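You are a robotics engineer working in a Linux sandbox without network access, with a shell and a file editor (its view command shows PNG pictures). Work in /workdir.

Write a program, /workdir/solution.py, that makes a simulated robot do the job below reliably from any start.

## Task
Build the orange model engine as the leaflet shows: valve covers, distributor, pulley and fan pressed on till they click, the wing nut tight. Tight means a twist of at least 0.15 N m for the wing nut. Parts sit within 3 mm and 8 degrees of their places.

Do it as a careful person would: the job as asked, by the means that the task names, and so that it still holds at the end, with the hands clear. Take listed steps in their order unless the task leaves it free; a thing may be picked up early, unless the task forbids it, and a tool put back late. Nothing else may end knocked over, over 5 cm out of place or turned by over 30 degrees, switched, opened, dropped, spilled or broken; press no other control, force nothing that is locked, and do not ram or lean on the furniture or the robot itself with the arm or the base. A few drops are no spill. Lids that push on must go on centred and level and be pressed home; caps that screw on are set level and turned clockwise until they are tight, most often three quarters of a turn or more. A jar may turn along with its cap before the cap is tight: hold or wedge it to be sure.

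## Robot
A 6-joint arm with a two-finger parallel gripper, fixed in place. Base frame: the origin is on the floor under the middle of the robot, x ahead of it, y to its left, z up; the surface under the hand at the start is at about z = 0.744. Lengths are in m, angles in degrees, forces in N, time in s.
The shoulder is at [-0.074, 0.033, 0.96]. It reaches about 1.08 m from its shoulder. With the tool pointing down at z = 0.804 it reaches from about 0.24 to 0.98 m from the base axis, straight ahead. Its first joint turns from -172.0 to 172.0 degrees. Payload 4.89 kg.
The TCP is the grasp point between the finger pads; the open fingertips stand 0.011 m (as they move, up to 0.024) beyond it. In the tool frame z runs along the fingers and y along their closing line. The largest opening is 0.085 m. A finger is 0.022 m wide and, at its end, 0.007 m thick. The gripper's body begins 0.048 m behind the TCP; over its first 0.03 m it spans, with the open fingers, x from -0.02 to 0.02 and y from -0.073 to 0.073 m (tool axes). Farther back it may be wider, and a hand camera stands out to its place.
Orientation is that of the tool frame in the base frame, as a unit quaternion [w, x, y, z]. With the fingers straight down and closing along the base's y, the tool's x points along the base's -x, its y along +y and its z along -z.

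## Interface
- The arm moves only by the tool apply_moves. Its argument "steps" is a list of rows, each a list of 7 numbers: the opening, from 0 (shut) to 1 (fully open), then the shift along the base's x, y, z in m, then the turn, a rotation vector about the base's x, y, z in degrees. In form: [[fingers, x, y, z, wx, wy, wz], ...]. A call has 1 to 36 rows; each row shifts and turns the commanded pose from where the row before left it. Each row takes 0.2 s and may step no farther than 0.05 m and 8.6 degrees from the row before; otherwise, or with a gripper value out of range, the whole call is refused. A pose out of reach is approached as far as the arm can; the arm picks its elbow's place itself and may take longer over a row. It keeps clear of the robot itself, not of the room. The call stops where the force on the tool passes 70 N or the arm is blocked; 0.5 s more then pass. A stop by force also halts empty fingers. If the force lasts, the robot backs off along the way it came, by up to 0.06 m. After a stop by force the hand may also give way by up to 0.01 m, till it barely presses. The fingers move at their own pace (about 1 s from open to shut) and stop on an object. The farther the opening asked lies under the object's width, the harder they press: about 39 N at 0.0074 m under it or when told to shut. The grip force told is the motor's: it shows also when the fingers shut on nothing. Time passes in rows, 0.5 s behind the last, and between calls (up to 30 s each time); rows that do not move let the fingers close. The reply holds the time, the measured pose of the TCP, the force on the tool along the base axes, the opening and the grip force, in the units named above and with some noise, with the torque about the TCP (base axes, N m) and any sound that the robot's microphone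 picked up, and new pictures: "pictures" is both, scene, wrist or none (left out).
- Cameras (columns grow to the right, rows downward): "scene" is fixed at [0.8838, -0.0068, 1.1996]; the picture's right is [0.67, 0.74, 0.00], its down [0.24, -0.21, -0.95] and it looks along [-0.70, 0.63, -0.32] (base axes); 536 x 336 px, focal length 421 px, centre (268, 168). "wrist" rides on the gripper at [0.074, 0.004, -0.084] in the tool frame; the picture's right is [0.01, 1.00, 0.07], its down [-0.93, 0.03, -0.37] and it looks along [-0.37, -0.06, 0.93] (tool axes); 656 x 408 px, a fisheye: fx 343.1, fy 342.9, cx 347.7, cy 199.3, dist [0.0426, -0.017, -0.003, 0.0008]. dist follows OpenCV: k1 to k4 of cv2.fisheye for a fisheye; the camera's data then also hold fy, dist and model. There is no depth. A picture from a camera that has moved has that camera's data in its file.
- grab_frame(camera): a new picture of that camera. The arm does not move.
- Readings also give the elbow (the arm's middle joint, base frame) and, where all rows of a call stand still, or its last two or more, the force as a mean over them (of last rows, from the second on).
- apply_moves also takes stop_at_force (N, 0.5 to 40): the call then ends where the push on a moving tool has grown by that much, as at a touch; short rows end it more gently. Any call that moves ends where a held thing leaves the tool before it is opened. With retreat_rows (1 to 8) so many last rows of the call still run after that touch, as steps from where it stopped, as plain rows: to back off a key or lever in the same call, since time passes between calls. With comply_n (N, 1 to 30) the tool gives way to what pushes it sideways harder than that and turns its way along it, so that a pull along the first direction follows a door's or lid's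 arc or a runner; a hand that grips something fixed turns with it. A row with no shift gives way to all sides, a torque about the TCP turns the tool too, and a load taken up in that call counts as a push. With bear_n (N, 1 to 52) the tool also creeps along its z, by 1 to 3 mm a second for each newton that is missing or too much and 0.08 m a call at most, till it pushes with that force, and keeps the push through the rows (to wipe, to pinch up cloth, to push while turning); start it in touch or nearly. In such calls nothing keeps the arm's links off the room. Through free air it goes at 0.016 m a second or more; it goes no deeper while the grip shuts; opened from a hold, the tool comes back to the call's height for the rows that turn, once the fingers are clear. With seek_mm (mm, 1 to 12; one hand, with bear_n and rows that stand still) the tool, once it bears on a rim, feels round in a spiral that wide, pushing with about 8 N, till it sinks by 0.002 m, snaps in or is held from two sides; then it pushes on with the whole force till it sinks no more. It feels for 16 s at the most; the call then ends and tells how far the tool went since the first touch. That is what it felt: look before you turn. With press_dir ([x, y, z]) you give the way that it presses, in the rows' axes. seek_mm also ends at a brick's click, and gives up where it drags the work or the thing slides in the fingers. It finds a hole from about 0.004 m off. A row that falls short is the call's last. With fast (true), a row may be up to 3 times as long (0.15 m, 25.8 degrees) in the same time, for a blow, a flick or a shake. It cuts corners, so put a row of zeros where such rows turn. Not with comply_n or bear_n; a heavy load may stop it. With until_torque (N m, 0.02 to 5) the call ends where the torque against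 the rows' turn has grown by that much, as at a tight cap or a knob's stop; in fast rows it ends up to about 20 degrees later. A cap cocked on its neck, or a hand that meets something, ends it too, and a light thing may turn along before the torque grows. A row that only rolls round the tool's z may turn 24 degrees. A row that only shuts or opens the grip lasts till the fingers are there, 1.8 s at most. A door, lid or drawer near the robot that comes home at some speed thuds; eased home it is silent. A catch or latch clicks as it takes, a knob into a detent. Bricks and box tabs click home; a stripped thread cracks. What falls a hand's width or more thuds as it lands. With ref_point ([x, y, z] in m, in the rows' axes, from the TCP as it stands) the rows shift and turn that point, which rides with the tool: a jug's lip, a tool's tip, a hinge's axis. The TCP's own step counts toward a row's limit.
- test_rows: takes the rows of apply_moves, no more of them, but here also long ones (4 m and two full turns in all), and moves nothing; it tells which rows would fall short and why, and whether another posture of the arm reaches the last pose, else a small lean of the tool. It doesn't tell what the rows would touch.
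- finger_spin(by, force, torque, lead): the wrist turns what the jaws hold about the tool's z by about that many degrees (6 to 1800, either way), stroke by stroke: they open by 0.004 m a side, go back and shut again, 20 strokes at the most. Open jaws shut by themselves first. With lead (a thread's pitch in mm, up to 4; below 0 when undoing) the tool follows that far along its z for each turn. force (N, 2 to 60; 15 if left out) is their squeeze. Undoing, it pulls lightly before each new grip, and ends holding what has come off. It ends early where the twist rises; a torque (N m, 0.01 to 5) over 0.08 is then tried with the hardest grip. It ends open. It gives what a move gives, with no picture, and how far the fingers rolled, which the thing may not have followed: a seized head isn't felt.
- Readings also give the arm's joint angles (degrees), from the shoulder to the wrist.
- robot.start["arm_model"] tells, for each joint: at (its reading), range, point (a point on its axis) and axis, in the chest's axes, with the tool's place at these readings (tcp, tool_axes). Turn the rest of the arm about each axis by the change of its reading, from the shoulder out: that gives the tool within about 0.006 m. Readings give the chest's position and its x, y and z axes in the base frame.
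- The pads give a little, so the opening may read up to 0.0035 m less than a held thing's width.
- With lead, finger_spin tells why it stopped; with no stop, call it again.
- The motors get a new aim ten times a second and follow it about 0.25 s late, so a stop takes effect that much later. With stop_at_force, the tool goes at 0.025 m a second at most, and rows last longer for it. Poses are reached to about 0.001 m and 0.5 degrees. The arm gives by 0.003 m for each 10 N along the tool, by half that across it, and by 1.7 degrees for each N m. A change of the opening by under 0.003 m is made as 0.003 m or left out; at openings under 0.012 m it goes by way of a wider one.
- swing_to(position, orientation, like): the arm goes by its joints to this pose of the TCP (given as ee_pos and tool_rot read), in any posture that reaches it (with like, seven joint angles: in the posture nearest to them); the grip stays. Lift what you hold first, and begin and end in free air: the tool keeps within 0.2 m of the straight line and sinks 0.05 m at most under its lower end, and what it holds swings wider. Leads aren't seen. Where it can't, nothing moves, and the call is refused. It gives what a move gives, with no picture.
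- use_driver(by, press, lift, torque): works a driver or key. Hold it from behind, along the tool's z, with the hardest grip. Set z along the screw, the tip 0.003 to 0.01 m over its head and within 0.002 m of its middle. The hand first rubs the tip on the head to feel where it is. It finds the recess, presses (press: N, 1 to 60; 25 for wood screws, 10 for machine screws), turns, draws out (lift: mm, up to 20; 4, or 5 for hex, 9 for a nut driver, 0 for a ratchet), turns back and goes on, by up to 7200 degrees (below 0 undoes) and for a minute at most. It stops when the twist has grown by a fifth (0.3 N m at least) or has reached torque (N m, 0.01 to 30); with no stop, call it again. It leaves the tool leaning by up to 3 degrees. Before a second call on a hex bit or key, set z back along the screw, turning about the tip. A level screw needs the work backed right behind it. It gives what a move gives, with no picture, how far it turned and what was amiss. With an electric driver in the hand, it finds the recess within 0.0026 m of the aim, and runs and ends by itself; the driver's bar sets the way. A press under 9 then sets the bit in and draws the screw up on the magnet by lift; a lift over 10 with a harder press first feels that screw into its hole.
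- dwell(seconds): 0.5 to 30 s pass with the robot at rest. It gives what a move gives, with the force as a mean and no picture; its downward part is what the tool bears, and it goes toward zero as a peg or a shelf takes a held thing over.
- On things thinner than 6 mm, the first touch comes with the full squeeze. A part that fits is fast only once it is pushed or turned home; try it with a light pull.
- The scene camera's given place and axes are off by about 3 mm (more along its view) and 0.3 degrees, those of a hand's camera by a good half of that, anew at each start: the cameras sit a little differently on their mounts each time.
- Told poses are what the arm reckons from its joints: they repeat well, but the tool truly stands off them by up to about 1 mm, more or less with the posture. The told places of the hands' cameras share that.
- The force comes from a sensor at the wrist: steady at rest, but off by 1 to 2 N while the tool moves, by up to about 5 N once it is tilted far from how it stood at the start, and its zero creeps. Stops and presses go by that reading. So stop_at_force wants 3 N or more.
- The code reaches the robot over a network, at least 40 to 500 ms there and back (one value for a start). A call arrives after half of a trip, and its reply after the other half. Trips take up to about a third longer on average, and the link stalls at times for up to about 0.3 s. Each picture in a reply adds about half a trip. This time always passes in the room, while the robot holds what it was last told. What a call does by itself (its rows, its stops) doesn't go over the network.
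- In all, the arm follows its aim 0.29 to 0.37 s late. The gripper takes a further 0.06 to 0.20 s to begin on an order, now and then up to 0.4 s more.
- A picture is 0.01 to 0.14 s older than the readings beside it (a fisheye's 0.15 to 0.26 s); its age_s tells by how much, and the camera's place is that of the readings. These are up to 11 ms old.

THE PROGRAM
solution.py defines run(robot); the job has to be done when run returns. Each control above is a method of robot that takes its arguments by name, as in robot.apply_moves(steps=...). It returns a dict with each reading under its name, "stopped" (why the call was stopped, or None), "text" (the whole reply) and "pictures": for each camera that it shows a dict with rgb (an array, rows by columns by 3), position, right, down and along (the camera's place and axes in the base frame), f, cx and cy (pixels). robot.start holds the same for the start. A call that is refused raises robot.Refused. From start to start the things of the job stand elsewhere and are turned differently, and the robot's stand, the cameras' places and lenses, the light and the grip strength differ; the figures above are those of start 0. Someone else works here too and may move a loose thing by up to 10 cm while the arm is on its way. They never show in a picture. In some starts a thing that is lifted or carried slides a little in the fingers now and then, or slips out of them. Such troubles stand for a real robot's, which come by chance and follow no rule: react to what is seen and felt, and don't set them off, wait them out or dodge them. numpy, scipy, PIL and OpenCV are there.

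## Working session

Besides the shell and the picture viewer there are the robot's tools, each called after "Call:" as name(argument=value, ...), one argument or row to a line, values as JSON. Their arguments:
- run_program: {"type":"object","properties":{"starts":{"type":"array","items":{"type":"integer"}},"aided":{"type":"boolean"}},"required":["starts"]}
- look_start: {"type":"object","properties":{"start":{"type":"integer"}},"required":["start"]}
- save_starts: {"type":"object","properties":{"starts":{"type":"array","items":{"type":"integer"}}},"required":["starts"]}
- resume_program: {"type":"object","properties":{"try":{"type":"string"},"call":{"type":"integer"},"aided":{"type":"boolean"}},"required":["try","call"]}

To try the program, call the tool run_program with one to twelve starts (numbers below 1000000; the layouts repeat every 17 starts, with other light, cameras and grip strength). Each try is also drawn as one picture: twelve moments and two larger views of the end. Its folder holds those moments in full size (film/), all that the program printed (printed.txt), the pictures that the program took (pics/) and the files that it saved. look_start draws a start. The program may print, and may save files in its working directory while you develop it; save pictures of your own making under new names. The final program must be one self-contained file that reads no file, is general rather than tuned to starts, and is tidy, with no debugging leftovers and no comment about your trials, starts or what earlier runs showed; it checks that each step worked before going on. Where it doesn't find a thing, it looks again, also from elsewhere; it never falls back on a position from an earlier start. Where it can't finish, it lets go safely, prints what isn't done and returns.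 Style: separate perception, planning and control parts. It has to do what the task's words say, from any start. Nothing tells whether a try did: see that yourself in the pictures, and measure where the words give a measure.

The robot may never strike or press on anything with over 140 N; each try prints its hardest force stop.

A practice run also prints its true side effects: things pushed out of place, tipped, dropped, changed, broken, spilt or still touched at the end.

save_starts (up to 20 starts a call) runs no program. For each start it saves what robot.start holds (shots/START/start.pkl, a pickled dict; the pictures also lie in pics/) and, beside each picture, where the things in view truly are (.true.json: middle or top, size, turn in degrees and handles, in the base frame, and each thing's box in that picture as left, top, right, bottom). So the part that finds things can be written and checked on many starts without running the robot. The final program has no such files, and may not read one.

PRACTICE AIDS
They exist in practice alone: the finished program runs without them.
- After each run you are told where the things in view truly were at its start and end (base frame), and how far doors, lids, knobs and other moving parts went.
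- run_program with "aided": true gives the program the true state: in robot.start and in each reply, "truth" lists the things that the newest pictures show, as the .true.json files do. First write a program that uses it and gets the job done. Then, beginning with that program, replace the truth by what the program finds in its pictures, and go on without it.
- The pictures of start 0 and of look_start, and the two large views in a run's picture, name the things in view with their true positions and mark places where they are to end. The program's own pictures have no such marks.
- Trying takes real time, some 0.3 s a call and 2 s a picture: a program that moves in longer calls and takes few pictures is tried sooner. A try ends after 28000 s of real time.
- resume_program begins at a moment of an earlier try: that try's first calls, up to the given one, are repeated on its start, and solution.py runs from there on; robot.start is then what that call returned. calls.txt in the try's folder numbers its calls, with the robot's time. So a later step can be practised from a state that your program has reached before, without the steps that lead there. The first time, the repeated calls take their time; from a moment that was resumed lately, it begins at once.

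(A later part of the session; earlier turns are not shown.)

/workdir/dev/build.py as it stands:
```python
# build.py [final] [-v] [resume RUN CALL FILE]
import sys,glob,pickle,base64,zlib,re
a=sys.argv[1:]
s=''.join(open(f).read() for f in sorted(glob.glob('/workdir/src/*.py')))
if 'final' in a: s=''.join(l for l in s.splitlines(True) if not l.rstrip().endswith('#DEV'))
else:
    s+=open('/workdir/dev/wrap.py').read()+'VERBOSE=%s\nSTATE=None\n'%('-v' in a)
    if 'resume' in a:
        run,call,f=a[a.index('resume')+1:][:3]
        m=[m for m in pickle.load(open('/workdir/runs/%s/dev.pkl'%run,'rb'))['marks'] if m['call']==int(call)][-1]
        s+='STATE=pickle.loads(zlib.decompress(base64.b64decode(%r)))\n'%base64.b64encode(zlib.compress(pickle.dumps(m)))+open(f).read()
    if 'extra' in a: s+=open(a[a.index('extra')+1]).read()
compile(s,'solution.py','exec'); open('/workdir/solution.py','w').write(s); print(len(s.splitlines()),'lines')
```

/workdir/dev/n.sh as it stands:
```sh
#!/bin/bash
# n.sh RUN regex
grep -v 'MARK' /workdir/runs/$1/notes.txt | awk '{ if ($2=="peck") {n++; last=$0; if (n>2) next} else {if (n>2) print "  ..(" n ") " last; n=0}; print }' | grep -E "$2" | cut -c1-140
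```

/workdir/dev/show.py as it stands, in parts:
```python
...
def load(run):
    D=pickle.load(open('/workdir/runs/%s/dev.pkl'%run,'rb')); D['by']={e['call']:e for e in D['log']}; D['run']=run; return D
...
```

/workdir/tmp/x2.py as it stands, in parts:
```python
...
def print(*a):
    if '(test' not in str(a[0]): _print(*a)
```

```bash
cd /workdir && python - <<'E'
import pickle
D=pickle.load(open('/workdir/runs/025_start10/dev.pkl','rb'))
for e in D['log']:
    if 1066<=e['call']<=1094: print(e['call'],len(e['kw']['steps']),e['ee_pos'],e['joint angles'][-1],e['wrist_force'],e['wrist_torque'],e['opening'],e['grasp_force'],str(e['stopped'])[:30])
print([t for t in D['log'][-1]['truth'] if 'nut' in t['name'] or 'clean' in t['name']])
E
for r in 018_start0 019_start7 019_start12; do grep twist runs/$r/notes.txt | awk '{printf "%s/%s ",$3,$5}'; echo; done
```

```text
1066 26 [0.4414, 0.6894, 0.9194] 69.7 [-4.1, -2.0, -0.4] [-0.05, -0.13, 0.01] 0.0118 46.5 None
1067 2 [0.4414, 0.6894, 0.9194] 69.7 [-0.7, 0.7, -0.9] [-0.06, -0.09, -0.01] 0.0414 0.0 None
1068 26 [0.4411, 0.69, 0.9194] -110.5 [-0.9, -0.1, -0.7] [0.04, -0.13, -0.01] 0.0414 0.1 None
1069 2 [0.441, 0.6897, 0.9194] -110.4 [-1.1, -0.4, -0.6] [-0.07, -0.1, -0.02] 0.0115 46.8 None
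1070 26 [0.4412, 0.6897, 0.919] 70.1 [-3.2, -1.2, -0.2] [-0.23, 0.07, 0.0] 0.0118 47.0 None
1071 2 [0.4425, 0.6902, 0.9191] 70.1 [-1.4, 0.9, -0.8] [-0.1, -0.2, 0.01] 0.0414 0.0 None
1072 26 [0.4403, 0.6889, 0.9194] -110.4 [-0.7, 0.8, -0.2] [-0.08, -0.1, 0.0] 0.0414 0.0 None
1073 2 [0.4408, 0.6897, 0.9194] -110.3 [0.8, 4.2, -0.4] [-0.07, -0.05, -0.01] 0.0118 47.2 None
1074 26 [0.442, 0.6895, 0.9189] 62.0 [-1.6, 0.6, 0.4] [-0.06, -0.08, -0.13] 0.0118 47.1 stopped in row 26: the torque 
1075 3 [0.442, 0.6894, 0.9189] 65.2 [-0.2, 0.6, -0.7] [-0.12, 0.01, 0.11] 0.0118 46.8 None
1076 3 [0.442, 0.6894, 0.9189] 69.1 [-1.1, 0.7, -0.9] [-0.09, -0.22, 0.15] 0.0118 46.9 None
1077 3 [0.442, 0.6893, 0.9189] 73.2 [-0.5, 0.7, -1.1] [0.0, -0.12, 0.14] 0.0118 46.3 None
1078 3 [0.4419, 0.6893, 0.9189] 77.1 [-1.4, 0.3, -0.1] [-0.12, -0.1, 0.18] 0.0118 46.8 None
1079 3 [0.4419, 0.6892, 0.9189] 81.0 [-0.8, 0.5, -0.1] [-0.11, -0.04, 0.21] 0.0118 47.0 None
1080 3 [0.4419, 0.6892, 0.9189] 85.1 [-1.1, 0.4, 0.1] [-0.16, -0.07, 0.21] 0.0118 47.2 None
1081 3 [0.4418, 0.6892, 0.9189] 89.0 [-0.6, 0.5, -0.7] [0.02, -0.09, 0.15] 0.0126 46.3 None
1082 3 [0.4418, 0.6892, 0.9189] 93.1 [-0.8, 1.2, -0.6] [-0.16, -0.12, 0.18] 0.0126 47.2 None
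1083 3 [0.4418, 0.6891, 0.9189] 97.2 [-0.6, 0.8, -0.2] [-0.17, 0.01, 0.1] 0.0126 47.4 None
1084 3 [0.4417, 0.6891, 0.9189] 101.2 [-1.0, 0.7, -0.5] [-0.02, -0.15, 0.08] 0.0126 46.5 None
1085 3 [0.4417, 0.6891, 0.9189] 105.3 [-0.5, 0.5, -1.4] [-0.04, -0.02, 0.05] 0.0126 47.0 None
1086 3 [0.4417, 0.6891, 0.9189] 109.4 [-1.1, 0.7, -1.1] [-0.08, -0.12, 0.03] 0.0126 46.2 None
1087 2 [0.4417, 0.6891, 0.9189] 109.4 [-1.0, 0.3, -1.3] [-0.02, -0.14, 0.0] 0.0422 0.1 None
1088 26 [0.441, 0.6896, 0.9187] -70.6 [-0.3, 0.3, -0.5] [-0.03, -0.03, 0.0] 0.0422 0.0 None
1089 2 [0.4411, 0.6897, 0.9187] -70.5 [-0.2, 0.5, -0.3] [0.03, -0.08, -0.01] 0.0126 47.0 None
1090 21 [0.4411, 0.6897, 0.9187] -59.1 [-0.5, 0.5, -0.8] [-0.01, -0.05, -0.3] 0.0118 46.9 stopped in row 4: the torque g
1091 3 [0.4411, 0.6896, 0.9187] -56.0 [-1.4, 0.6, -0.9] [-0.08, -0.27, 0.21] 0.0115 47.1 None
1092 3 [0.4411, 0.6896, 0.9187] -52.2 [-0.7, 0.8, -0.9] [0.05, -0.07, 0.23] 0.0115 47.3 None
1093 3 [0.4411, 0.6896, 0.9187] -48.1 [-0.7, 0.0, -0.7] [0.12, -0.1, 0.3] 0.0118 47.3 None
1094 2 [0.4411, 0.6896, 0.9188] -47.5 [-0.4, 0.3, -0.6] [0.0, -0.06, -0.03] 0.0296 0.1 None
[{'name': 'round air cleaner', 'centre': [0.441, 0.689, 0.885], 'size': [0.056, 0.056, 0.016], 'yaw': -113.0, 'tilt': 180, 'foot_top_z': [0.876, 0.893]}, {'name': 'wing nut', 'centre': [0.441, 0.689, 0.9], 'size': [0.029, 0.013, 0.014], 'yaw': -59.0, 'tilt': 0, 'foot_top_z': [0.893, 0.907]}]
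0.1/12.7 0.21/12.7 0.23/12.7 0.26/12.7 0.27/12.7 0.36/12.7 
-0.02/13.2 -0.02/13.2 -0.02/13.2 -0.02/13.2 -0.02/13.2 -0.01/13.2 -0.03/13.2 0.0/13.2 -0.02/13.2 0.01/13.2 -0.01/13.2 -0.01/13.2 -0.04/13.2 0.02/13.2 0.05/13.2 0.1/13.2 0.14/13.2 0.2/13.2 0.18/13.2 0.23/13.2 0.31/13.2 
0.06/13.1 0.05/13.1 0.08/13.1 0.13/13.1 0.16/13.1 0.26/13.1 0.21/13.1 0.3/13.6 0.35/13.6 0.39/13.6 
```

```bash
cd /workdir && python dev/build.py; cat dev/final.py
```

```text
2181 lines
# final.py RUNGLOB: true end places against the seats
exec(open('/workdir/dev/slide.py').read())
for run in runs(sys.argv[1]):
    D=load(run); E=bodyof(D['marks'][0]['engine']); out=run[4:]
    for st in STEPS:
        name=[n for n,k in NAMES.items() if k is st.kind][0]; S=E.T@pose(st.seat[:3,:3],st.seat[:3,3]*MM*E.scale)
        ds=[apply(inverse(S),t['centre'])*1e3-CENTRE[name]*E.scale*Z for e in D['log'] if e.get('pictures') for t in e.get('truth') or [] if t['name']==name]
        ds=[d for d in ds if np.linalg.norm(d)<8]
        out+=' %s%s'%(name.split()[-1][:3],np.round(ds[-1],1) if ds else '-')
    print(' '.join(out.split()))
```

Call:
run_program(
  starts=[30,3,6,9,14,15],
  aided=true,
)

```text
start 30: the program ran to its end; ended at 1097 s after 387 calls; force stops 0; side effects: none; picture: runs/026_start30/film.png
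truly, at the start (base frame, m): intake manifold middle [0.072, -0.663, 0.752], turned 95.0 degrees; carburetor middle [0.048, -0.735, 0.752], turned 55.0 degrees; round air cleaner middle [0.097, -0.789, 0.75], turned -36.0 degrees; distributor middle [0.249, -0.515, 0.751], turned 161.0 degrees; finned valve cover middle [0.144, -0.467, 0.75], turned -48.0 degrees; finned valve cover middle [0.165, -0.739, 0.75], turned -134.0 degrees; crank pulley middle [0.299, -0.658, 0.749], turned -90.0 degrees; cooling fan middle [0.331, -0.546, 0.754], turned 22.0 degrees; wing nut middle [0.235, -0.436, 0.749], turned 92.0 degrees
truly, at the end (base frame, m): intake manifold middle [0.072, -0.663, 0.752], turned 95.0 degrees; carburetor middle [0.048, -0.735, 0.752], turned 55.0 degrees; round air cleaner middle [0.097, -0.789, 0.75], turned -36.0 degrees; distributor middle [0.249, -0.515, 0.751], turned 161.0 degrees; finned valve cover middle [0.144, -0.467, 0.75], turned -48.0 degrees; finned valve cover middle [0.165, -0.739, 0.75], turned -134.0 degrees; crank pulley middle [0.303, -0.448, 0.749], turned -129.0 degrees; cooling fan middle [0.331, -0.546, 0.754], turned 22.0 degrees; wing nut middle [0.235, -0.436, 0.749], turned 92.0 degrees; model engine leaflet middle [0.391, -0.781, 0.873], turned -134.0 degrees
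truly, parts that move: flat teal box right side turns from 90 (shut) to 0 (open) degrees: 0 at the start, 0 to 0 on the way, 0 at the end; flat teal box right front ear turns from 90 (shut) to 0 (open) degrees: -0 at the start, -0 to -0 on the way, -0 at the end; flat teal box right back ear turns from 90 (shut) to 0 (open) degrees: 0 at the start, 0 to 0 on the way, 0 at the end; flat teal box right lid wing turns from 90 (shut) to 0 (open) degrees: 0 at the start, 0 to 0 on the way, 0 at the end
intake manifold: it has been moved
intake manifold: it has been moved
intake manifold: it has been moved
intake manifold: it has been moved
intake manifold: it has been moved
intake manifold: it has been moved
intake manifold: it has been moved
intake manifold: it has been moved
intake manifold: it has been moved
intake manifold: it has been moved
intake manifold: it has been moved
intake manifold: it has been moved
intake manifold: it has been moved
intake manifold: it has been moved
intake manifold: it has been moved
intake manifold: it has been moved
intake manifold: it has been moved
intake manifold: it has been moved
intake manifold: it has been moved
intake manifold: it has been moved
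intake manifold: it has been moved
intake manifold: it has been moved
intake manifold: it has been moved
intake manifold: it has been moved
Stopped: the intake manifold does not go on.
Not done: intake manifold, distributor, valve cover, valve cover, pulley, fan, carburetor, air cleaner, wing nut
calls 387 real 1197s cpu 333s

start 3: the program ran to its end; ended at 1282 s after 551 calls; force stops 0; side effects: none; picture: runs/026_start3/film.png
truly, at the start (base frame, m): intake manifold middle [0.397, 0.47, 0.747], turned 145.0 degrees; carburetor middle [0.509, 0.437, 0.747], turned 60.0 degrees; round air cleaner middle [0.527, 0.585, 0.745], turned -15.0 degrees; distributor middle [0.302, 0.425, 0.746], turned 38.0 degrees; finned valve cover middle [0.018, 0.54, 0.744], turned 72.0 degrees; finned valve cover middle [0.418, 0.583, 0.744], turned -81.0 degrees; crank pulley middle [0.423, 0.387, 0.744], turned -93.0 degrees; cooling fan middle [0.189, 0.447, 0.749], turned 1.0 degrees; wing nut middle [0.161, 0.605, 0.744], turned -47.0 degrees
truly, at the end (base frame, m): intake manifold middle [0.289, 0.578, 0.845], turned 169.0 degrees; carburetor middle [0.289, 0.578, 0.861], turned 169.0 degrees; round air cleaner middle [0.289, 0.578, 0.879], turned 4.0 degrees; distributor middle [0.28, 0.531, 0.852], turned -104.0 degrees; finned valve cover middle [0.329, 0.563, 0.837], turned 169.0 degrees; finned valve cover middle [0.245, 0.579, 0.837], turned -11.0 degrees; crank pulley middle [0.276, 0.511, 0.79], turned -11.0 degrees; cooling fan middle [0.273, 0.497, 0.82], turned -11.0 degrees; wing nut middle [0.289, 0.578, 0.895], turned 11.0 degrees; model engine leaflet middle [0.332, 0.801, 0.868], turned -11.0 degrees
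truly, parts that move: flat teal box right side turns from 90 (shut) to 0 (open) degrees: 0 at the start, 0 to 0 on the way, 0 at the end; flat teal box right front ear turns from 90 (shut) to 0 (open) degrees: -0 at the start, -0 to -0 on the way, -0 at the end; flat teal box right back ear turns from 90 (shut) to 0 (open) degrees: 0 at the start, 0 to 0 on the way, 0 at the end; flat teal box right lid wing turns from 90 (shut) to 0 (open) degrees: 0 at the start, 0 to 0 on the way, 0 at the end; flat teal box front wall turns from 90 (shut) to 0 (open) degrees: -0 at the start, -0 to -0 on the way, -0 at the end; flat teal box wall top turns from 90 (shut) to 0 (open) degrees: -0 at the start, -0 to -0 on the way, -0 at the end; flat teal box inner wall turns from 90 (shut) to 0 (open) degrees: 0 at the start, 0 to 0 on the way, 0 at the end
valve cover: it slipped out of the fingers
fan: it does not slide on
carburetor: it slipped out of the fingers
The engine is built.
calls 551 real 1539s cpu 181s

start 6: the program ran to its end; ended at 1038 s after 423 calls; force stops 0; side effects: none; picture: runs/026_start6/film.png
truly, at the start (base frame, m): intake manifold middle [0.405, 0.555, 0.758], turned -7.0 degrees; carburetor middle [0.119, 0.575, 0.759], turned -69.0 degrees; round air cleaner middle [0.156, 0.69, 0.756], turned 80.0 degrees; distributor middle [0.55, 0.538, 0.757], turned -99.0 degrees; finned valve cover middle [0.259, 0.703, 0.756], turned -107.0 degrees; finned valve cover middle [0.58, 0.686, 0.756], turned -94.0 degrees; crank pulley middle [0.545, 0.612, 0.755], turned 171.0 degrees; cooling fan middle [0.271, 0.546, 0.761], turned -29.0 degrees; wing nut middle [0.298, 0.608, 0.755], turned 163.0 degrees
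truly, at the end (base frame, m): intake manifold middle [0.409, 0.69, 0.868], turned 173.0 degrees; carburetor middle [0.41, 0.69, 0.885], turned -7.0 degrees; round air cleaner middle [0.41, 0.69, 0.905], turned 123.0 degrees; distributor middle [0.403, 0.637, 0.875], turned -107.0 degrees; finned valve cover middle [0.361, 0.688, 0.859], turned -7.0 degrees; finned valve cover middle [0.455, 0.676, 0.859], turned -7.0 degrees; crank pulley middle [0.4, 0.615, 0.806], turned -7.0 degrees; cooling fan middle [0.398, 0.6, 0.84], turned -7.0 degrees; wing nut middle [0.409, 0.69, 0.922], turned 18.0 degrees; model engine leaflet middle [0.435, 0.907, 0.878], turned -7.0 degrees
truly, parts that move: flat teal box right side turns from 90 (shut) to 0 (open) degrees: 0 at the start, 0 to 0 on the way, 0 at the end; flat teal box right front ear turns from 90 (shut) to 0 (open) degrees: -0 at the start, -0 to -0 on the way, -0 at the end; flat teal box right back ear turns from 90 (shut) to 0 (open) degrees: 0 at the start, 0 to 0 on the way, 0 at the end; flat teal box right lid wing turns from 90 (shut) to 0 (open) degrees: 0 at the start, 0 to 0 on the way, 0 at the end; flat teal box inner wall turns from 90 (shut) to 0 (open) degrees: 0 at the start, 0 to 0 on the way, 0 at the end; flat teal box wall top turns from 90 (shut) to 0 (open) degrees: -0 at the start, -0 to -0 on the way, -0 at the end; flat teal box front wall turns from 90 (shut) to 0 (open) degrees: -0 at the start, -0 to -0 on the way, -0 at the end
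The engine is built.
calls 423 real 1217s cpu 146s

start 9: the program ran to its end; ended at 1211 s after 470 calls; force stops 0; side effects: none; picture: runs/026_start9/film.png
truly, at the start (base frame, m): intake manifold middle [0.462, 0.568, 0.746], turned -67.0 degrees; carburetor middle [0.52, 0.425, 0.747], turned 49.0 degrees; round air cleaner middle [0.427, 0.477, 0.744], turned 101.0 degrees; distributor middle [0.733, 0.277, 0.745], turned 104.0 degrees; finned valve cover middle [0.44, 0.367, 0.744], turned -60.0 degrees; finned valve cover middle [0.818, 0.217, 0.744], turned -94.0 degrees; crank pulley middle [0.499, 0.297, 0.743], turned -159.0 degrees; cooling fan middle [0.503, 0.218, 0.749], turned 3.0 degrees; wing nut middle [0.674, 0.101, 0.743], turned -159.0 degrees
truly, at the end (base frame, m): intake manifold middle [0.629, 0.325, 0.853], turned -51.0 degrees; carburetor middle [0.629, 0.325, 0.87], turned 129.0 degrees; round air cleaner middle [0.63, 0.324, 0.89], turned 141.0 degrees; distributor middle [0.589, 0.291, 0.86], turned -150.0 degrees; finned valve cover middle [0.652, 0.283, 0.844], turned -51.0 degrees; finned valve cover middle [0.594, 0.355, 0.844], turned -51.0 degrees; crank pulley middle [0.572, 0.278, 0.793], turned 129.0 degrees; cooling fan middle [0.56, 0.268, 0.826], turned 129.0 degrees; wing nut middle [0.629, 0.325, 0.906], turned -8.0 degrees; model engine leaflet middle [0.762, 0.505, 0.867], turned -52.0 degrees
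truly, parts that move: flat teal box right side turns from 90 (shut) to 0 (open) degrees: 0 at the start, 0 to 0 on the way, 0 at the end; flat teal box right front ear turns from 90 (shut) to 0 (open) degrees: -0 at the start, -0 to -0 on the way, -0 at the end; flat teal box right back ear turns from 90 (shut) to 0 (open) degrees: 0 at the start, 0 to 0 on the way, 0 at the end; flat teal box right lid wing turns from 90 (shut) to 0 (open) degrees: 0 at the start, 0 to 0 on the way, 0 at the end; flat teal box back wall turns from 90 (shut) to 0 (open) degrees: -0 at the start, -0 to -0 on the way, -0 at the end; flat teal box front wall turns from 90 (shut) to 0 (open) degrees: -0 at the start, -0 to -0 on the way, -0 at the end; flat teal box wall top turns from 90 (shut) to 0 (open) degrees: -0 at the start, -0 to -0 on the way, -0 at the end; flat teal box inner wall turns from 90 (shut) to 0 (open) degrees: 0 at the start, 0 to 0 on the way, 0 at the end
The engine is built.
calls 470 real 1403s cpu 160s

start 14: the program ran to its end; ended at 1341 s after 538 calls; force stops 0; side effects: none; picture: runs/026_start14/film.png
truly, at the start (base frame, m): intake manifold middle [0.092, 0.475, 0.754], turned 59.0 degrees; carburetor middle [-0.047, 0.575, 0.755], turned -11.0 degrees; round air cleaner middle [0.426, 0.655, 0.752], turned -83.0 degrees; distributor middle [0.369, 0.49, 0.753], turned -66.0 degrees; finned valve cover middle [0.086, 0.674, 0.752], turned 157.0 degrees; finned valve cover middle [0.354, 0.601, 0.752], turned -177.0 degrees; crank pulley middle [0.07, 0.565, 0.751], turned -54.0 degrees; cooling fan middle [0.447, 0.559, 0.756], turned 57.0 degrees; wing nut middle [0.299, 0.494, 0.751], turned 38.0 degrees
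truly, at the end (base frame, m): intake manifold middle [0.197, 0.614, 0.85], turned 4.0 degrees; carburetor middle [0.197, 0.614, 0.866], turned -177.0 degrees; round air cleaner middle [0.197, 0.614, 0.884], turned -59.0 degrees; distributor middle [0.2, 0.567, 0.856], turned -92.0 degrees; finned valve cover middle [0.239, 0.609, 0.843], turned 4.0 degrees; finned valve cover middle [0.155, 0.604, 0.843], turned -176.0 degrees; crank pulley middle [0.201, 0.548, 0.796], turned 4.0 degrees; cooling fan middle [0.202, 0.534, 0.826], turned -176.0 degrees; wing nut middle [0.197, 0.614, 0.898], turned -77.0 degrees; model engine leaflet middle [0.182, 0.84, 0.876], turned 4.0 degrees
truly, parts that move: flat teal box right side turns from 90 (shut) to 0 (open) degrees: 0 at the start, 0 to 0 on the way, 0 at the end; flat teal box right front ear turns from 90 (shut) to 0 (open) degrees: -0 at the start, -0 to -0 on the way, -0 at the end; flat teal box right back ear turns from 90 (shut) to 0 (open) degrees: 0 at the start, 0 to 0 on the way, 0 at the end; flat teal box right lid wing turns from 90 (shut) to 0 (open) degrees: 0 at the start, 0 to 0 on the way, 0 at the end; flat teal box front wall turns from 90 (shut) to 0 (open) degrees: -0 at the start, -0 to -0 on the way, -0 at the end; flat teal box back wall turns from 90 (shut) to 0 (open) degrees: -0 at the start, -0 to -0 on the way, -0 at the end
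valve cover: it slipped out of the fingers
fan: it does not slide on
carburetor: it slipped out of the fingers
The engine is built.
calls 538 real 1569s cpu 171s

start 15: the program ran to its end; ended at 1245 s after 479 calls; force stops 0; side effects: none; picture: runs/026_start15/film.png
truly, at the start (base frame, m): intake manifold middle [0.403, 0.433, 0.746], turned 69.0 degrees; carburetor middle [0.79, 0.394, 0.746], turned -43.0 degrees; round air cleaner middle [0.831, 0.335, 0.743], turned -146.0 degrees; distributor middle [0.9, 0.287, 0.744], turned 107.0 degrees; finned valve cover middle [0.553, 0.511, 0.743], turned 122.0 degrees; finned valve cover middle [0.509, 0.344, 0.743], turned 58.0 degrees; crank pulley middle [0.517, 0.424, 0.742], turned -43.0 degrees; cooling fan middle [0.654, 0.304, 0.748], turned -100.0 degrees; wing nut middle [0.551, 0.36, 0.742], turned 128.0 degrees
truly, at the end (base frame, m): intake manifold middle [0.673, 0.419, 0.85], turned 141.0 degrees; carburetor middle [0.674, 0.419, 0.867], turned 141.0 degrees; round air cleaner middle [0.673, 0.419, 0.887], turned -125.0 degrees; distributor middle [0.641, 0.38, 0.857], turned -151.0 degrees; finned valve cover middle [0.704, 0.385, 0.842], turned 141.0 degrees; finned valve cover middle [0.633, 0.442, 0.842], turned 141.0 degrees; crank pulley middle [0.628, 0.363, 0.791], turned -39.0 degrees; cooling fan middle [0.618, 0.351, 0.824], turned -39.0 degrees; wing nut middle [0.673, 0.42, 0.903], turned -143.0 degrees; model engine leaflet middle [0.815, 0.595, 0.866], turned -39.0 degrees
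truly, parts that move: flat teal box right side turns from 90 (shut) to 0 (open) degrees: 0 at the start, 0 to 0 on the way, 0 at the end; flat teal box right front ear turns from 90 (shut) to 0 (open) degrees: -0 at the start, -0 to -0 on the way, -0 at the end; flat teal box right back ear turns from 90 (shut) to 0 (open) degrees: 0 at the start, 0 to 0 on the way, 0 at the end; flat teal box right lid wing turns from 90 (shut) to 0 (open) degrees: 0 at the start, 0 to 0 on the way, 0 at the end; flat teal box inner wall turns from 90 (shut) to 0 (open) degrees: 0 at the start, 0 to 0 on the way, 0 at the end; flat teal box wall top turns from 90 (shut) to 0 (open) degrees: -0 at the start, -0 to -0 on the way, -0 at the end; flat teal box front wall turns from 90 (shut) to 0 (open) degrees: -0 at the start, -0 to -0 on the way, -0 at the end
carburetor: it slipped out of the fingers
The engine is built.
calls 479 real 1468s cpu 167s
```

```bash
cd /workdir && dev/n.sh 026_start30 'manifold|plan' | head -9; dev/n.sh 026_start3 '.' | awk '/plan mount/{n++} n==7' | head -24; python dev/show.py 026_start30 '^[5-9][0-9] (pregrasp|inspect) intake' 300 4 1.6
```

```text
25 stock intake manifold [0.66, 0.36] err[-0.3  0.7 -1.2]
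53 inspect intake manifold 1 [(0.92, 0), (0.44, 90)] err[ 0.4  0.7 -1.1]
59 inspect intake manifold 3 [(0.65, 1), (0.29, 91)] err[-0.9  0.6 -1. ]
59 plan mount 1.9 lean 1 0 tilt 0
63 pregrasp intake manifold 0.08 [ 0.  0. -0.] err[-0.9  0.6 -1.1]
63 SETBACK intake manifold it has been moved
67 inspect intake manifold 1 [(0.91, 0), (0.45, 90)] err[ 0.1  0.6 -1. ]
73 inspect intake manifold 3 [(0.63, 1), (0.31, 91)] err[-0.6  0.6 -0.7]
73 plan mount 1.9 lean 1 0 tilt 0
249 plan mount 1.6 lean 45 52 tilt 90
253 pregrasp fan 0.83 [ 0.1 -0.   0. ] err[ 0.5 -0.1  0.3]
255 grip False [-0.1 -0.2 -0. ] 17.0 16.8 49.2 [1.41 0.02 0.72]
257 load fan [0.62, 0.62, 0.67] [-0.1  0.2 -0.3] [-0.1  0.1  0. ] err[0.3 0.  0.5]
260 load fan [0.42, 0.53, 0.47] [ 0.3  0.1 -0.1] [ 0.1  0.1 -0.1] err[-0.5 -0.9  0.2]
260 engine 0.77 [-0.5 -0.9 -0.9] [-0.02 -0.05 -0.1 ]
264 peck [ 0.4 -0.2  7.9] [-3.17 -3.28  2.29] True None
266 peck [-0.  -0.1  7.7] [-2.46 -3.66  2.71] True None
267 load fan [0.56, 0.62, 0.62] [-0.3 -0.1 -0.4] [-0.1  0.1  0.1] err[-0.7 -0.1 -0.2]
269 peck [-0.2 -0.5  3.5] [-2.61 -4.11  3.53] True None
270 load fan [0.59, 0.58, 0.62] [ 0.1 -0.  -0.1] [0.  0.2 0. ] err[-0.8 -0.8  0.3]
272 peck [ 0.8 -0.7  3.6] [-1.14 -5.17  3.9 ] True None
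274 peck [ 0.7 -0.5  3.5] [-0.32 -5.34  3.34] True None
275 load fan [0.62, 0.63, 0.66] [ 0.1 -0.  -0.1] [-0.1  0.1  0.1] err[-0.9 -0.9  0.2]
277 peck [ 0.5 -0.6  4. ] [ 0.75 -9.17  1.6 ] True None
279 peck [ 0.3 -0.4  4.4] [-1.39 -4.16  0.78] True None
  ..(7) 289 peck [ 0.4 -0.2  4.3] [-2.07 -4.52  3.63] True None
290 load fan [0.61, 0.6, 0.58] [-0.3 -0.  -0.1] [-0.2 -0.   0.3] err[-1.  -0.2  0. ]
292 peck [-0.3 -0.5  4.2] [-0.55 -5.54  2.98] True None
294 peck [-0.1 -1.6  4.5] [-2.21 -4.81  0.9 ] True None
  ..(6) 302 peck [-0.1  0.3  8.1] [-2.89 -2.6   2.23] True None
308 laid [0.3 0.2 1.2]
310 SETBACK fan it does not slide on
314 inspect fan 1 [(0.77, 0), (0.69, 179)] err[-0.5 -0.2  0.6]
```

View /workdir/tmp/a.png

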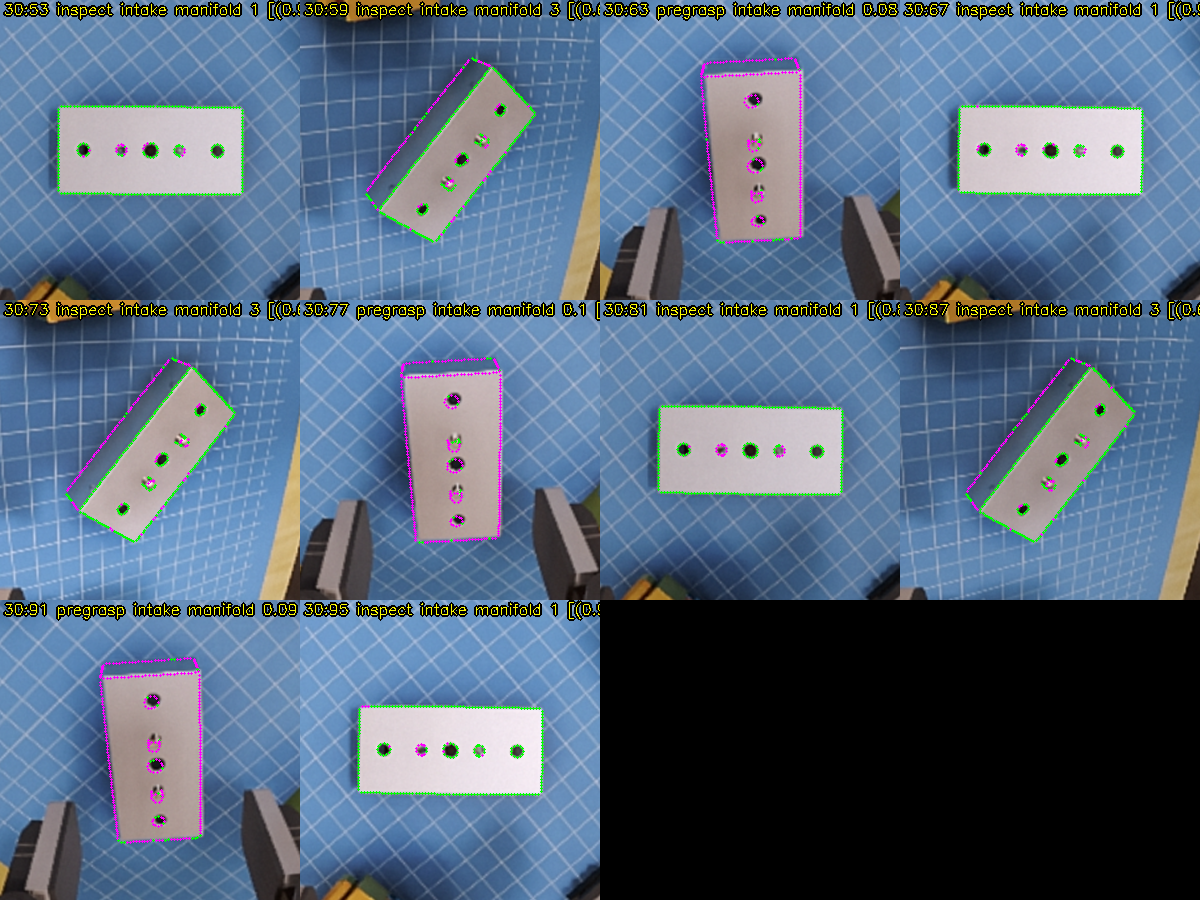

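```bash
cd /workdir && python - <<'E'
import glob,re,collections
out=collections.defaultdict(list)
for f in sorted(glob.glob('runs/01[489]*/notes.txt')+glob.glob('runs/026*/notes.txt')):
    kind=None;pe=[]
    for l in open(f):
        w=l.split()
        if len(w)<2: continue
        if w[1]=='load': kind=w[2]
        if w[1]=='peck': pe.append(float(re.findall(r'\[([^\]]*)\]',l)[0].split()[2]))
        if w[1]=='push' and pe: out[kind].append('%d:%.1f+%s/%s%s'%(len(pe),pe[-1],w[2],w[3],w[4][0])); pe=[]
        if w[1] in('seated','SETBACK') and pe: out[kind].append('%d:%.1f%s'%(len(pe),pe[-1],'!' if w[1]=='SETBACK' else '')); pe=[]
for k,v in out.items(): print(k,' '.join(v))
E
dev/n.sh 026_start14 '.' | awk '/pregrasp fan/{n++} n==1' | grep -v "load\|inspect" | head -12; cat src/32_fit.py | sed -n 1,92p
```

```text
intake 1:-0.4 1:-0.1 1:-0.1 26:54.4! 27:55.0! 1:1.6 1:0.2
distributor 18:2.1+0.0005712707091145852/[0 18:1.4+-0.0002699181468690387/[-4.5- 43:2.7! 1:1.2+-0.0006702522933518112/[3 41:3.1! 34:2.4+0.00046608861351887104/[0 45:11.2! 2:0.4+-0.0008792469023382807/[0 1:0.8+1.6/15T 1:1.9+1.3/26T 1:1.1+1.7/20T 1:0.5+1.7/20T 1:1.2+1.5/26T 1:1.5+1.6/21T 1:1.7+1.3/16T 1:1.9+1.4/21T 1:1.4+1.5/17T 2:3.0+1.5/17T 1:1.5+1.7/18T 1:1.2+1.5/26T 1:1.4+2.0/22T 2:0.6+1.3/15T 1:1.0+1.8/19T 1:0.8+1.7/21T 1:1.1+1.4/16T
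valve 1:2.1+-0.001594919374133346/[-0.8- 2:-0.8+-0.0023885802270057696/[-15.61 1:1.8+0.0002750509458832144/[8 1:-1.7+-0.0036218800120182866/[-12.1 1:1.8+0.00024622129542504687/[0.0 1:1.1+0.0010838984919818787/[1 3:2.0+0.0006869004478707134/[16.10 4:-0.8+-0.0021754224525148413/[-18.7- 1:-0.1+-0.001759981674004197/[-2.0 1:-0.6+-0.0012431059228479799/[-1.61
pulley 1:1.8+5.069452710077665e-06/[-0.1- 2:0.3+-0.0018971296265077528/[-2.9- 1:2.1+-0.0005675823214151207/[2 9:6.8! 1:-0.4+-0.0020856408038569356/[1 1:0.3+-0.0019311546233693258/[-1.8- 1:0.8+0.8/29F 1:0.8+1.2/22T 1:1.2+1.7/27T 1:1.3+1.5/20T 1:0.9+1.5/22T 1:0.5+1.5/17T 1:0.2+1.1/15T 1:0.0+1.5/16T 1:1.6+1.6/22T 1:2.0+1.8/19T 1:0.4+2.0/29T 1:0.1+1.6/24T 1:2.2+1.4/28T 1:-0.5+1.6/18T 1:2.4+2.2/26T
fan 1:2.5+0.0014728337668503816/[-2.7- 1:2.2+-0.00013792345208830242/[3 1:0.8+-0.0005578392998017018/[1 1:2.1+0.0018984466121420573/[-2.4- 1:1.4+1.1/17T 1:1.1+0.6/26F 1:1.4+1.7/26T 1:1.9+1.3/21T 6:2.3+1.4/19T 1:1.6+1.5/23T 1:1.5+1.1/28F 1:1.3+1.7/27T 1:1.4+1.3/21T 16:3.9! 2:2.6+1.6/27T 1:1.0+1.2/17T 18:8.1! 1:1.0+1.5/24T 1:0.7+1.5/21T 1:1.2+0.5/28F
carburetor 1:-0.5 1:-1.2 1:-0.3 1:-1.7 1:-1.1 1:-1.0 1:-0.9 1:-1.1 1:0.6 1:-1.1 1:-0.3 1:-0.5 1:-1.2 1:-0.8 1:-0.8 1:-0.9 1:-0.1 2:-1.0
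air 1:-0.6 1:0.3 1:1.3 1:1.0
wing 1:4.7 2:4.5 1:4.4 1:4.9
manifold 1:0.1 1:-0.6 1:0.2 1:-0.1 1:-0.4 1:-0.2 1:-0.4 1:0.1 1:-0.4 1:-0.1 1:-0.0 1:-0.6 1:-0.2 1:-0.0 1:-0.1 1:-0.2 1:-0.2
cover 1:2.0+1.3/24T 1:0.8+1.2/24T 1:0.8+1.5/22T 1:1.0+1.4/25T 1:0.8+1.6/25T 1:1.4+1.9/23T 5:2.0+1.8/24T 1:1.6+1.5/23T 1:0.8+1.2/28T 1:1.3+1.3/22T 1:0.9+1.1/22T 1:0.9+1.3/25T 1:0.3+1.9/20T 1:2.4+0.9/27T 1:1.9+1.1/28T 1:1.1+1.4/18T 1:1.2+1.3/24T 1:1.4+1.7/20T 1:1.4+1.3/21T 1:0.8+1.4/18T 1:2.5+1.6/16T 1:1.5+1.7/23T 1:0.6+1.4/16T 1:1.6+1.5/22T 1:1.6+1.7/19T 6:1.2+1.4/16T 1:1.5+2.0/27T 1:1.5+1.3/10T 1:1.2+1.5/23T 2:1.0+1.5/22T 1:0.6+0.3/27F
cleaner 1:-0.2 1:0.5 1:0.3 1:-0.1 1:0.0 1:0.1 1:0.5 1:-0.1 1:-0.0 1:0.2 1:-0.1 1:-0.0 1:0.3 1:0.6
nut 2:6.2 1:4.5 1:4.9 2:4.6 2:5.0 1:5.5 1:5.0 1:5.3
245 pregrasp fan 0.79 [-0.2 -0.2 -0.1] err[-0.1  0.6  0.2]
247 grip False [0.3 0.1 0.5] 16.7 16.3 37.8 [4.   0.62 1.73]
252 engine 0.79 [-0.2 -0.6 -1. ] [-0.01 -0.1  -0.19]
256 peck [ 0.3 -0.6  2.9] [-0.73  2.14  3.02] True None
259 peck [ 0.3 -0.6  3.1] [1.7  0.74 3.22] True None
261 peck [ 0.4 -0.6  3.1] [ 0.11 -2.27  1.12] True None
264 peck [ 0.4 -0.6  4.1] [ 1.36 -1.22  1.02] True None
266 peck [ 0.1 -0.3  4. ] [ 0.44 -1.53  0.87] True None
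  ..(7) 276 peck [-0.1 -0.5  4.4] [ 1.68 -1.95  1.14] True None
279 peck [-1.  -0.2  5.3] [ 0.31 -0.87  1.74] True None
281 peck [ 0.1 -1.   5.6] [ 0.64 -2.48 -0.29] True None
  ..(6) 289 peck [-0.1  0.1  3.9] [0.61 1.85 1.79] True None


def edge_support(body, view, others=()):
    """The share of the body's expected edges that the picture shows, and how many were expected."""
    _, pixels, normals = expected_edges(body, view, others)
    if len(pixels) < 8:
        return 0.0, len(pixels)
    offset, strength, _ = find_edges(view, pixels, normals, 2.0)
    good = np.exp(-(offset / 0.9) ** 4) * np.clip(strength / 0.15 - 0.25, 0, 1)
    return float((good * (alignment(view.grain(0.8), pixels, normals) > 0.1)).mean()), len(pixels)


def alignment(grain, pixels, normals):
    """How well the picture's edges at these pixels lie across these normals, from -1 to 1."""
    return (sample(grain, pixels) * doubled(normals)).sum(-1)


def best_shifts(body, view, shifts, blur, others=(), count=1):
    """The best (score, body) among the body's shifted copies, judged by the picture's edges."""
    points, pixels, normals = expected_edges(body, view, others)
    if len(points) < 8:
        return []
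    every = slice(None, None, len(points) // 160 + 1)
    scores = alignment(view.grain(blur), view.project(points[every] + shifts[:, None]), normals[every]).mean(1)
    return [(scores[k], body.at(shift(shifts[k]) @ body.T)) for k in np.argsort(-scores)[:count]]


def grid(step, *spans):
    """Shifts on a grid; each span is a vector that reaches from the middle to the rim."""
    counts = [int(round(np.linalg.norm(span) / step)) for span in spans]
    places = np.meshgrid(*(np.arange(-n, n + 1) * step for n in counts))
    return sum(place.reshape(-1, 1) * unit(span) for place, span in zip(places, spans))


def edge_equations(body, view, frame, reach, others):
    """Linear equations (rows, offsets, weights) for a change of the body's pose in the frame (mm and
    degrees), of its scale (percent), of the camera's pose, and for the glare of bright faces."""
    points, pixels, normals = expected_edges(body, view, others)
    if len(points) == 0:
        return np.zeros((0, 14)), np.zeros(0), np.zeros(0)
    offset, strength, brighter = find_edges(view, pixels, normals, reach)
    gain = np.stack([((view.project(points + 0.01 * MM * axis) - pixels) * normals).sum(1) * 100
                     for axis in (X, Y, Z)], 1)

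    def twist(T):
        lever = np.cross((points - T[:3, 3]) / MM, gain) * np.radians(1)
        return np.hstack([gain @ T[:3, :3], lever @ T[:3, :3]])

    growth = ((points - body.T[:3, 3]) / MM * gain).sum(1) / 100
    rows = np.column_stack([twist(frame), growth, -twist(view.T), brighter])
    return rows, offset, np.minimum(strength / 0.4, 1) ** 2


def fit(body, views, slack, frame=None, reaches=(4, 3, 2, 1.5, 1.5), others=(), scale_slack=0, camera_slack=(0,) * 6):
    """The body moved onto the edges in the views.

    The slack tells how far it may be off along and about the frame's axes (mm, degrees).
    With camera_slack, the views' cameras are corrected as well, all alike."""
    frame = body.T if frame is None else frame
    stiffness = 1 / np.maximum(np.r_[slack, scale_slack, camera_slack, 0.15], 1e-5) ** 2
    total = np.zeros(14)
    for reach in reaches:
        equations = [edge_equations(body, view, frame, reach, others) for view in views]
        rows, offsets, weights = (np.concatenate(column) for column in zip(*equations))
        total[13] = 0
        change = np.zeros(14)
        for width in (1.0, 0.6, 0.4, 0.3, 0.3):
            trust = weights / (1 + ((offsets - rows @ change) / (width * reach)) ** 2) ** 2
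            change = np.linalg.solve(rows.T @ (rows * trust[:, None]) + np.diag(stiffness),
                                     rows.T @ (trust * offsets) - stiffness * total)
        total += change
        motion = frame @ shift(change[:3] * MM) @ turn(change[3:6]) @ inverse(frame)
        frame = shift(frame[:3, :3] @ change[:3] * MM) @ frame
        body = Body(body.shape, motion @ body.T, body.scale * (1 + change[6] / 100))
        if any(camera_slack):
            for view in views:
                view.T = view.T @ shift(change[7:10] * MM) @ turn(change[10:13])
    return body


def best_fit(guesses, views, slack, frame=None, others=(), **options):
    """The (support, body) that ends best when each guess is fitted."""
    results = [(0.0, None)]
    for guess in guesses:
        body = fit(guess, views, slack, frame, others=others, **options)
        shares, counts = np.array([edge_support(body, view, others) for view in views]).T
        results.append((float(shares @ counts / max(counts.sum(), 1)), body))
    return max(results, key=lambda result: result[0])


def leaders(scored, count):
    return [thing for _, thing in sorted(scored, key=lambda pair: -pair[0])[:count]]
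```

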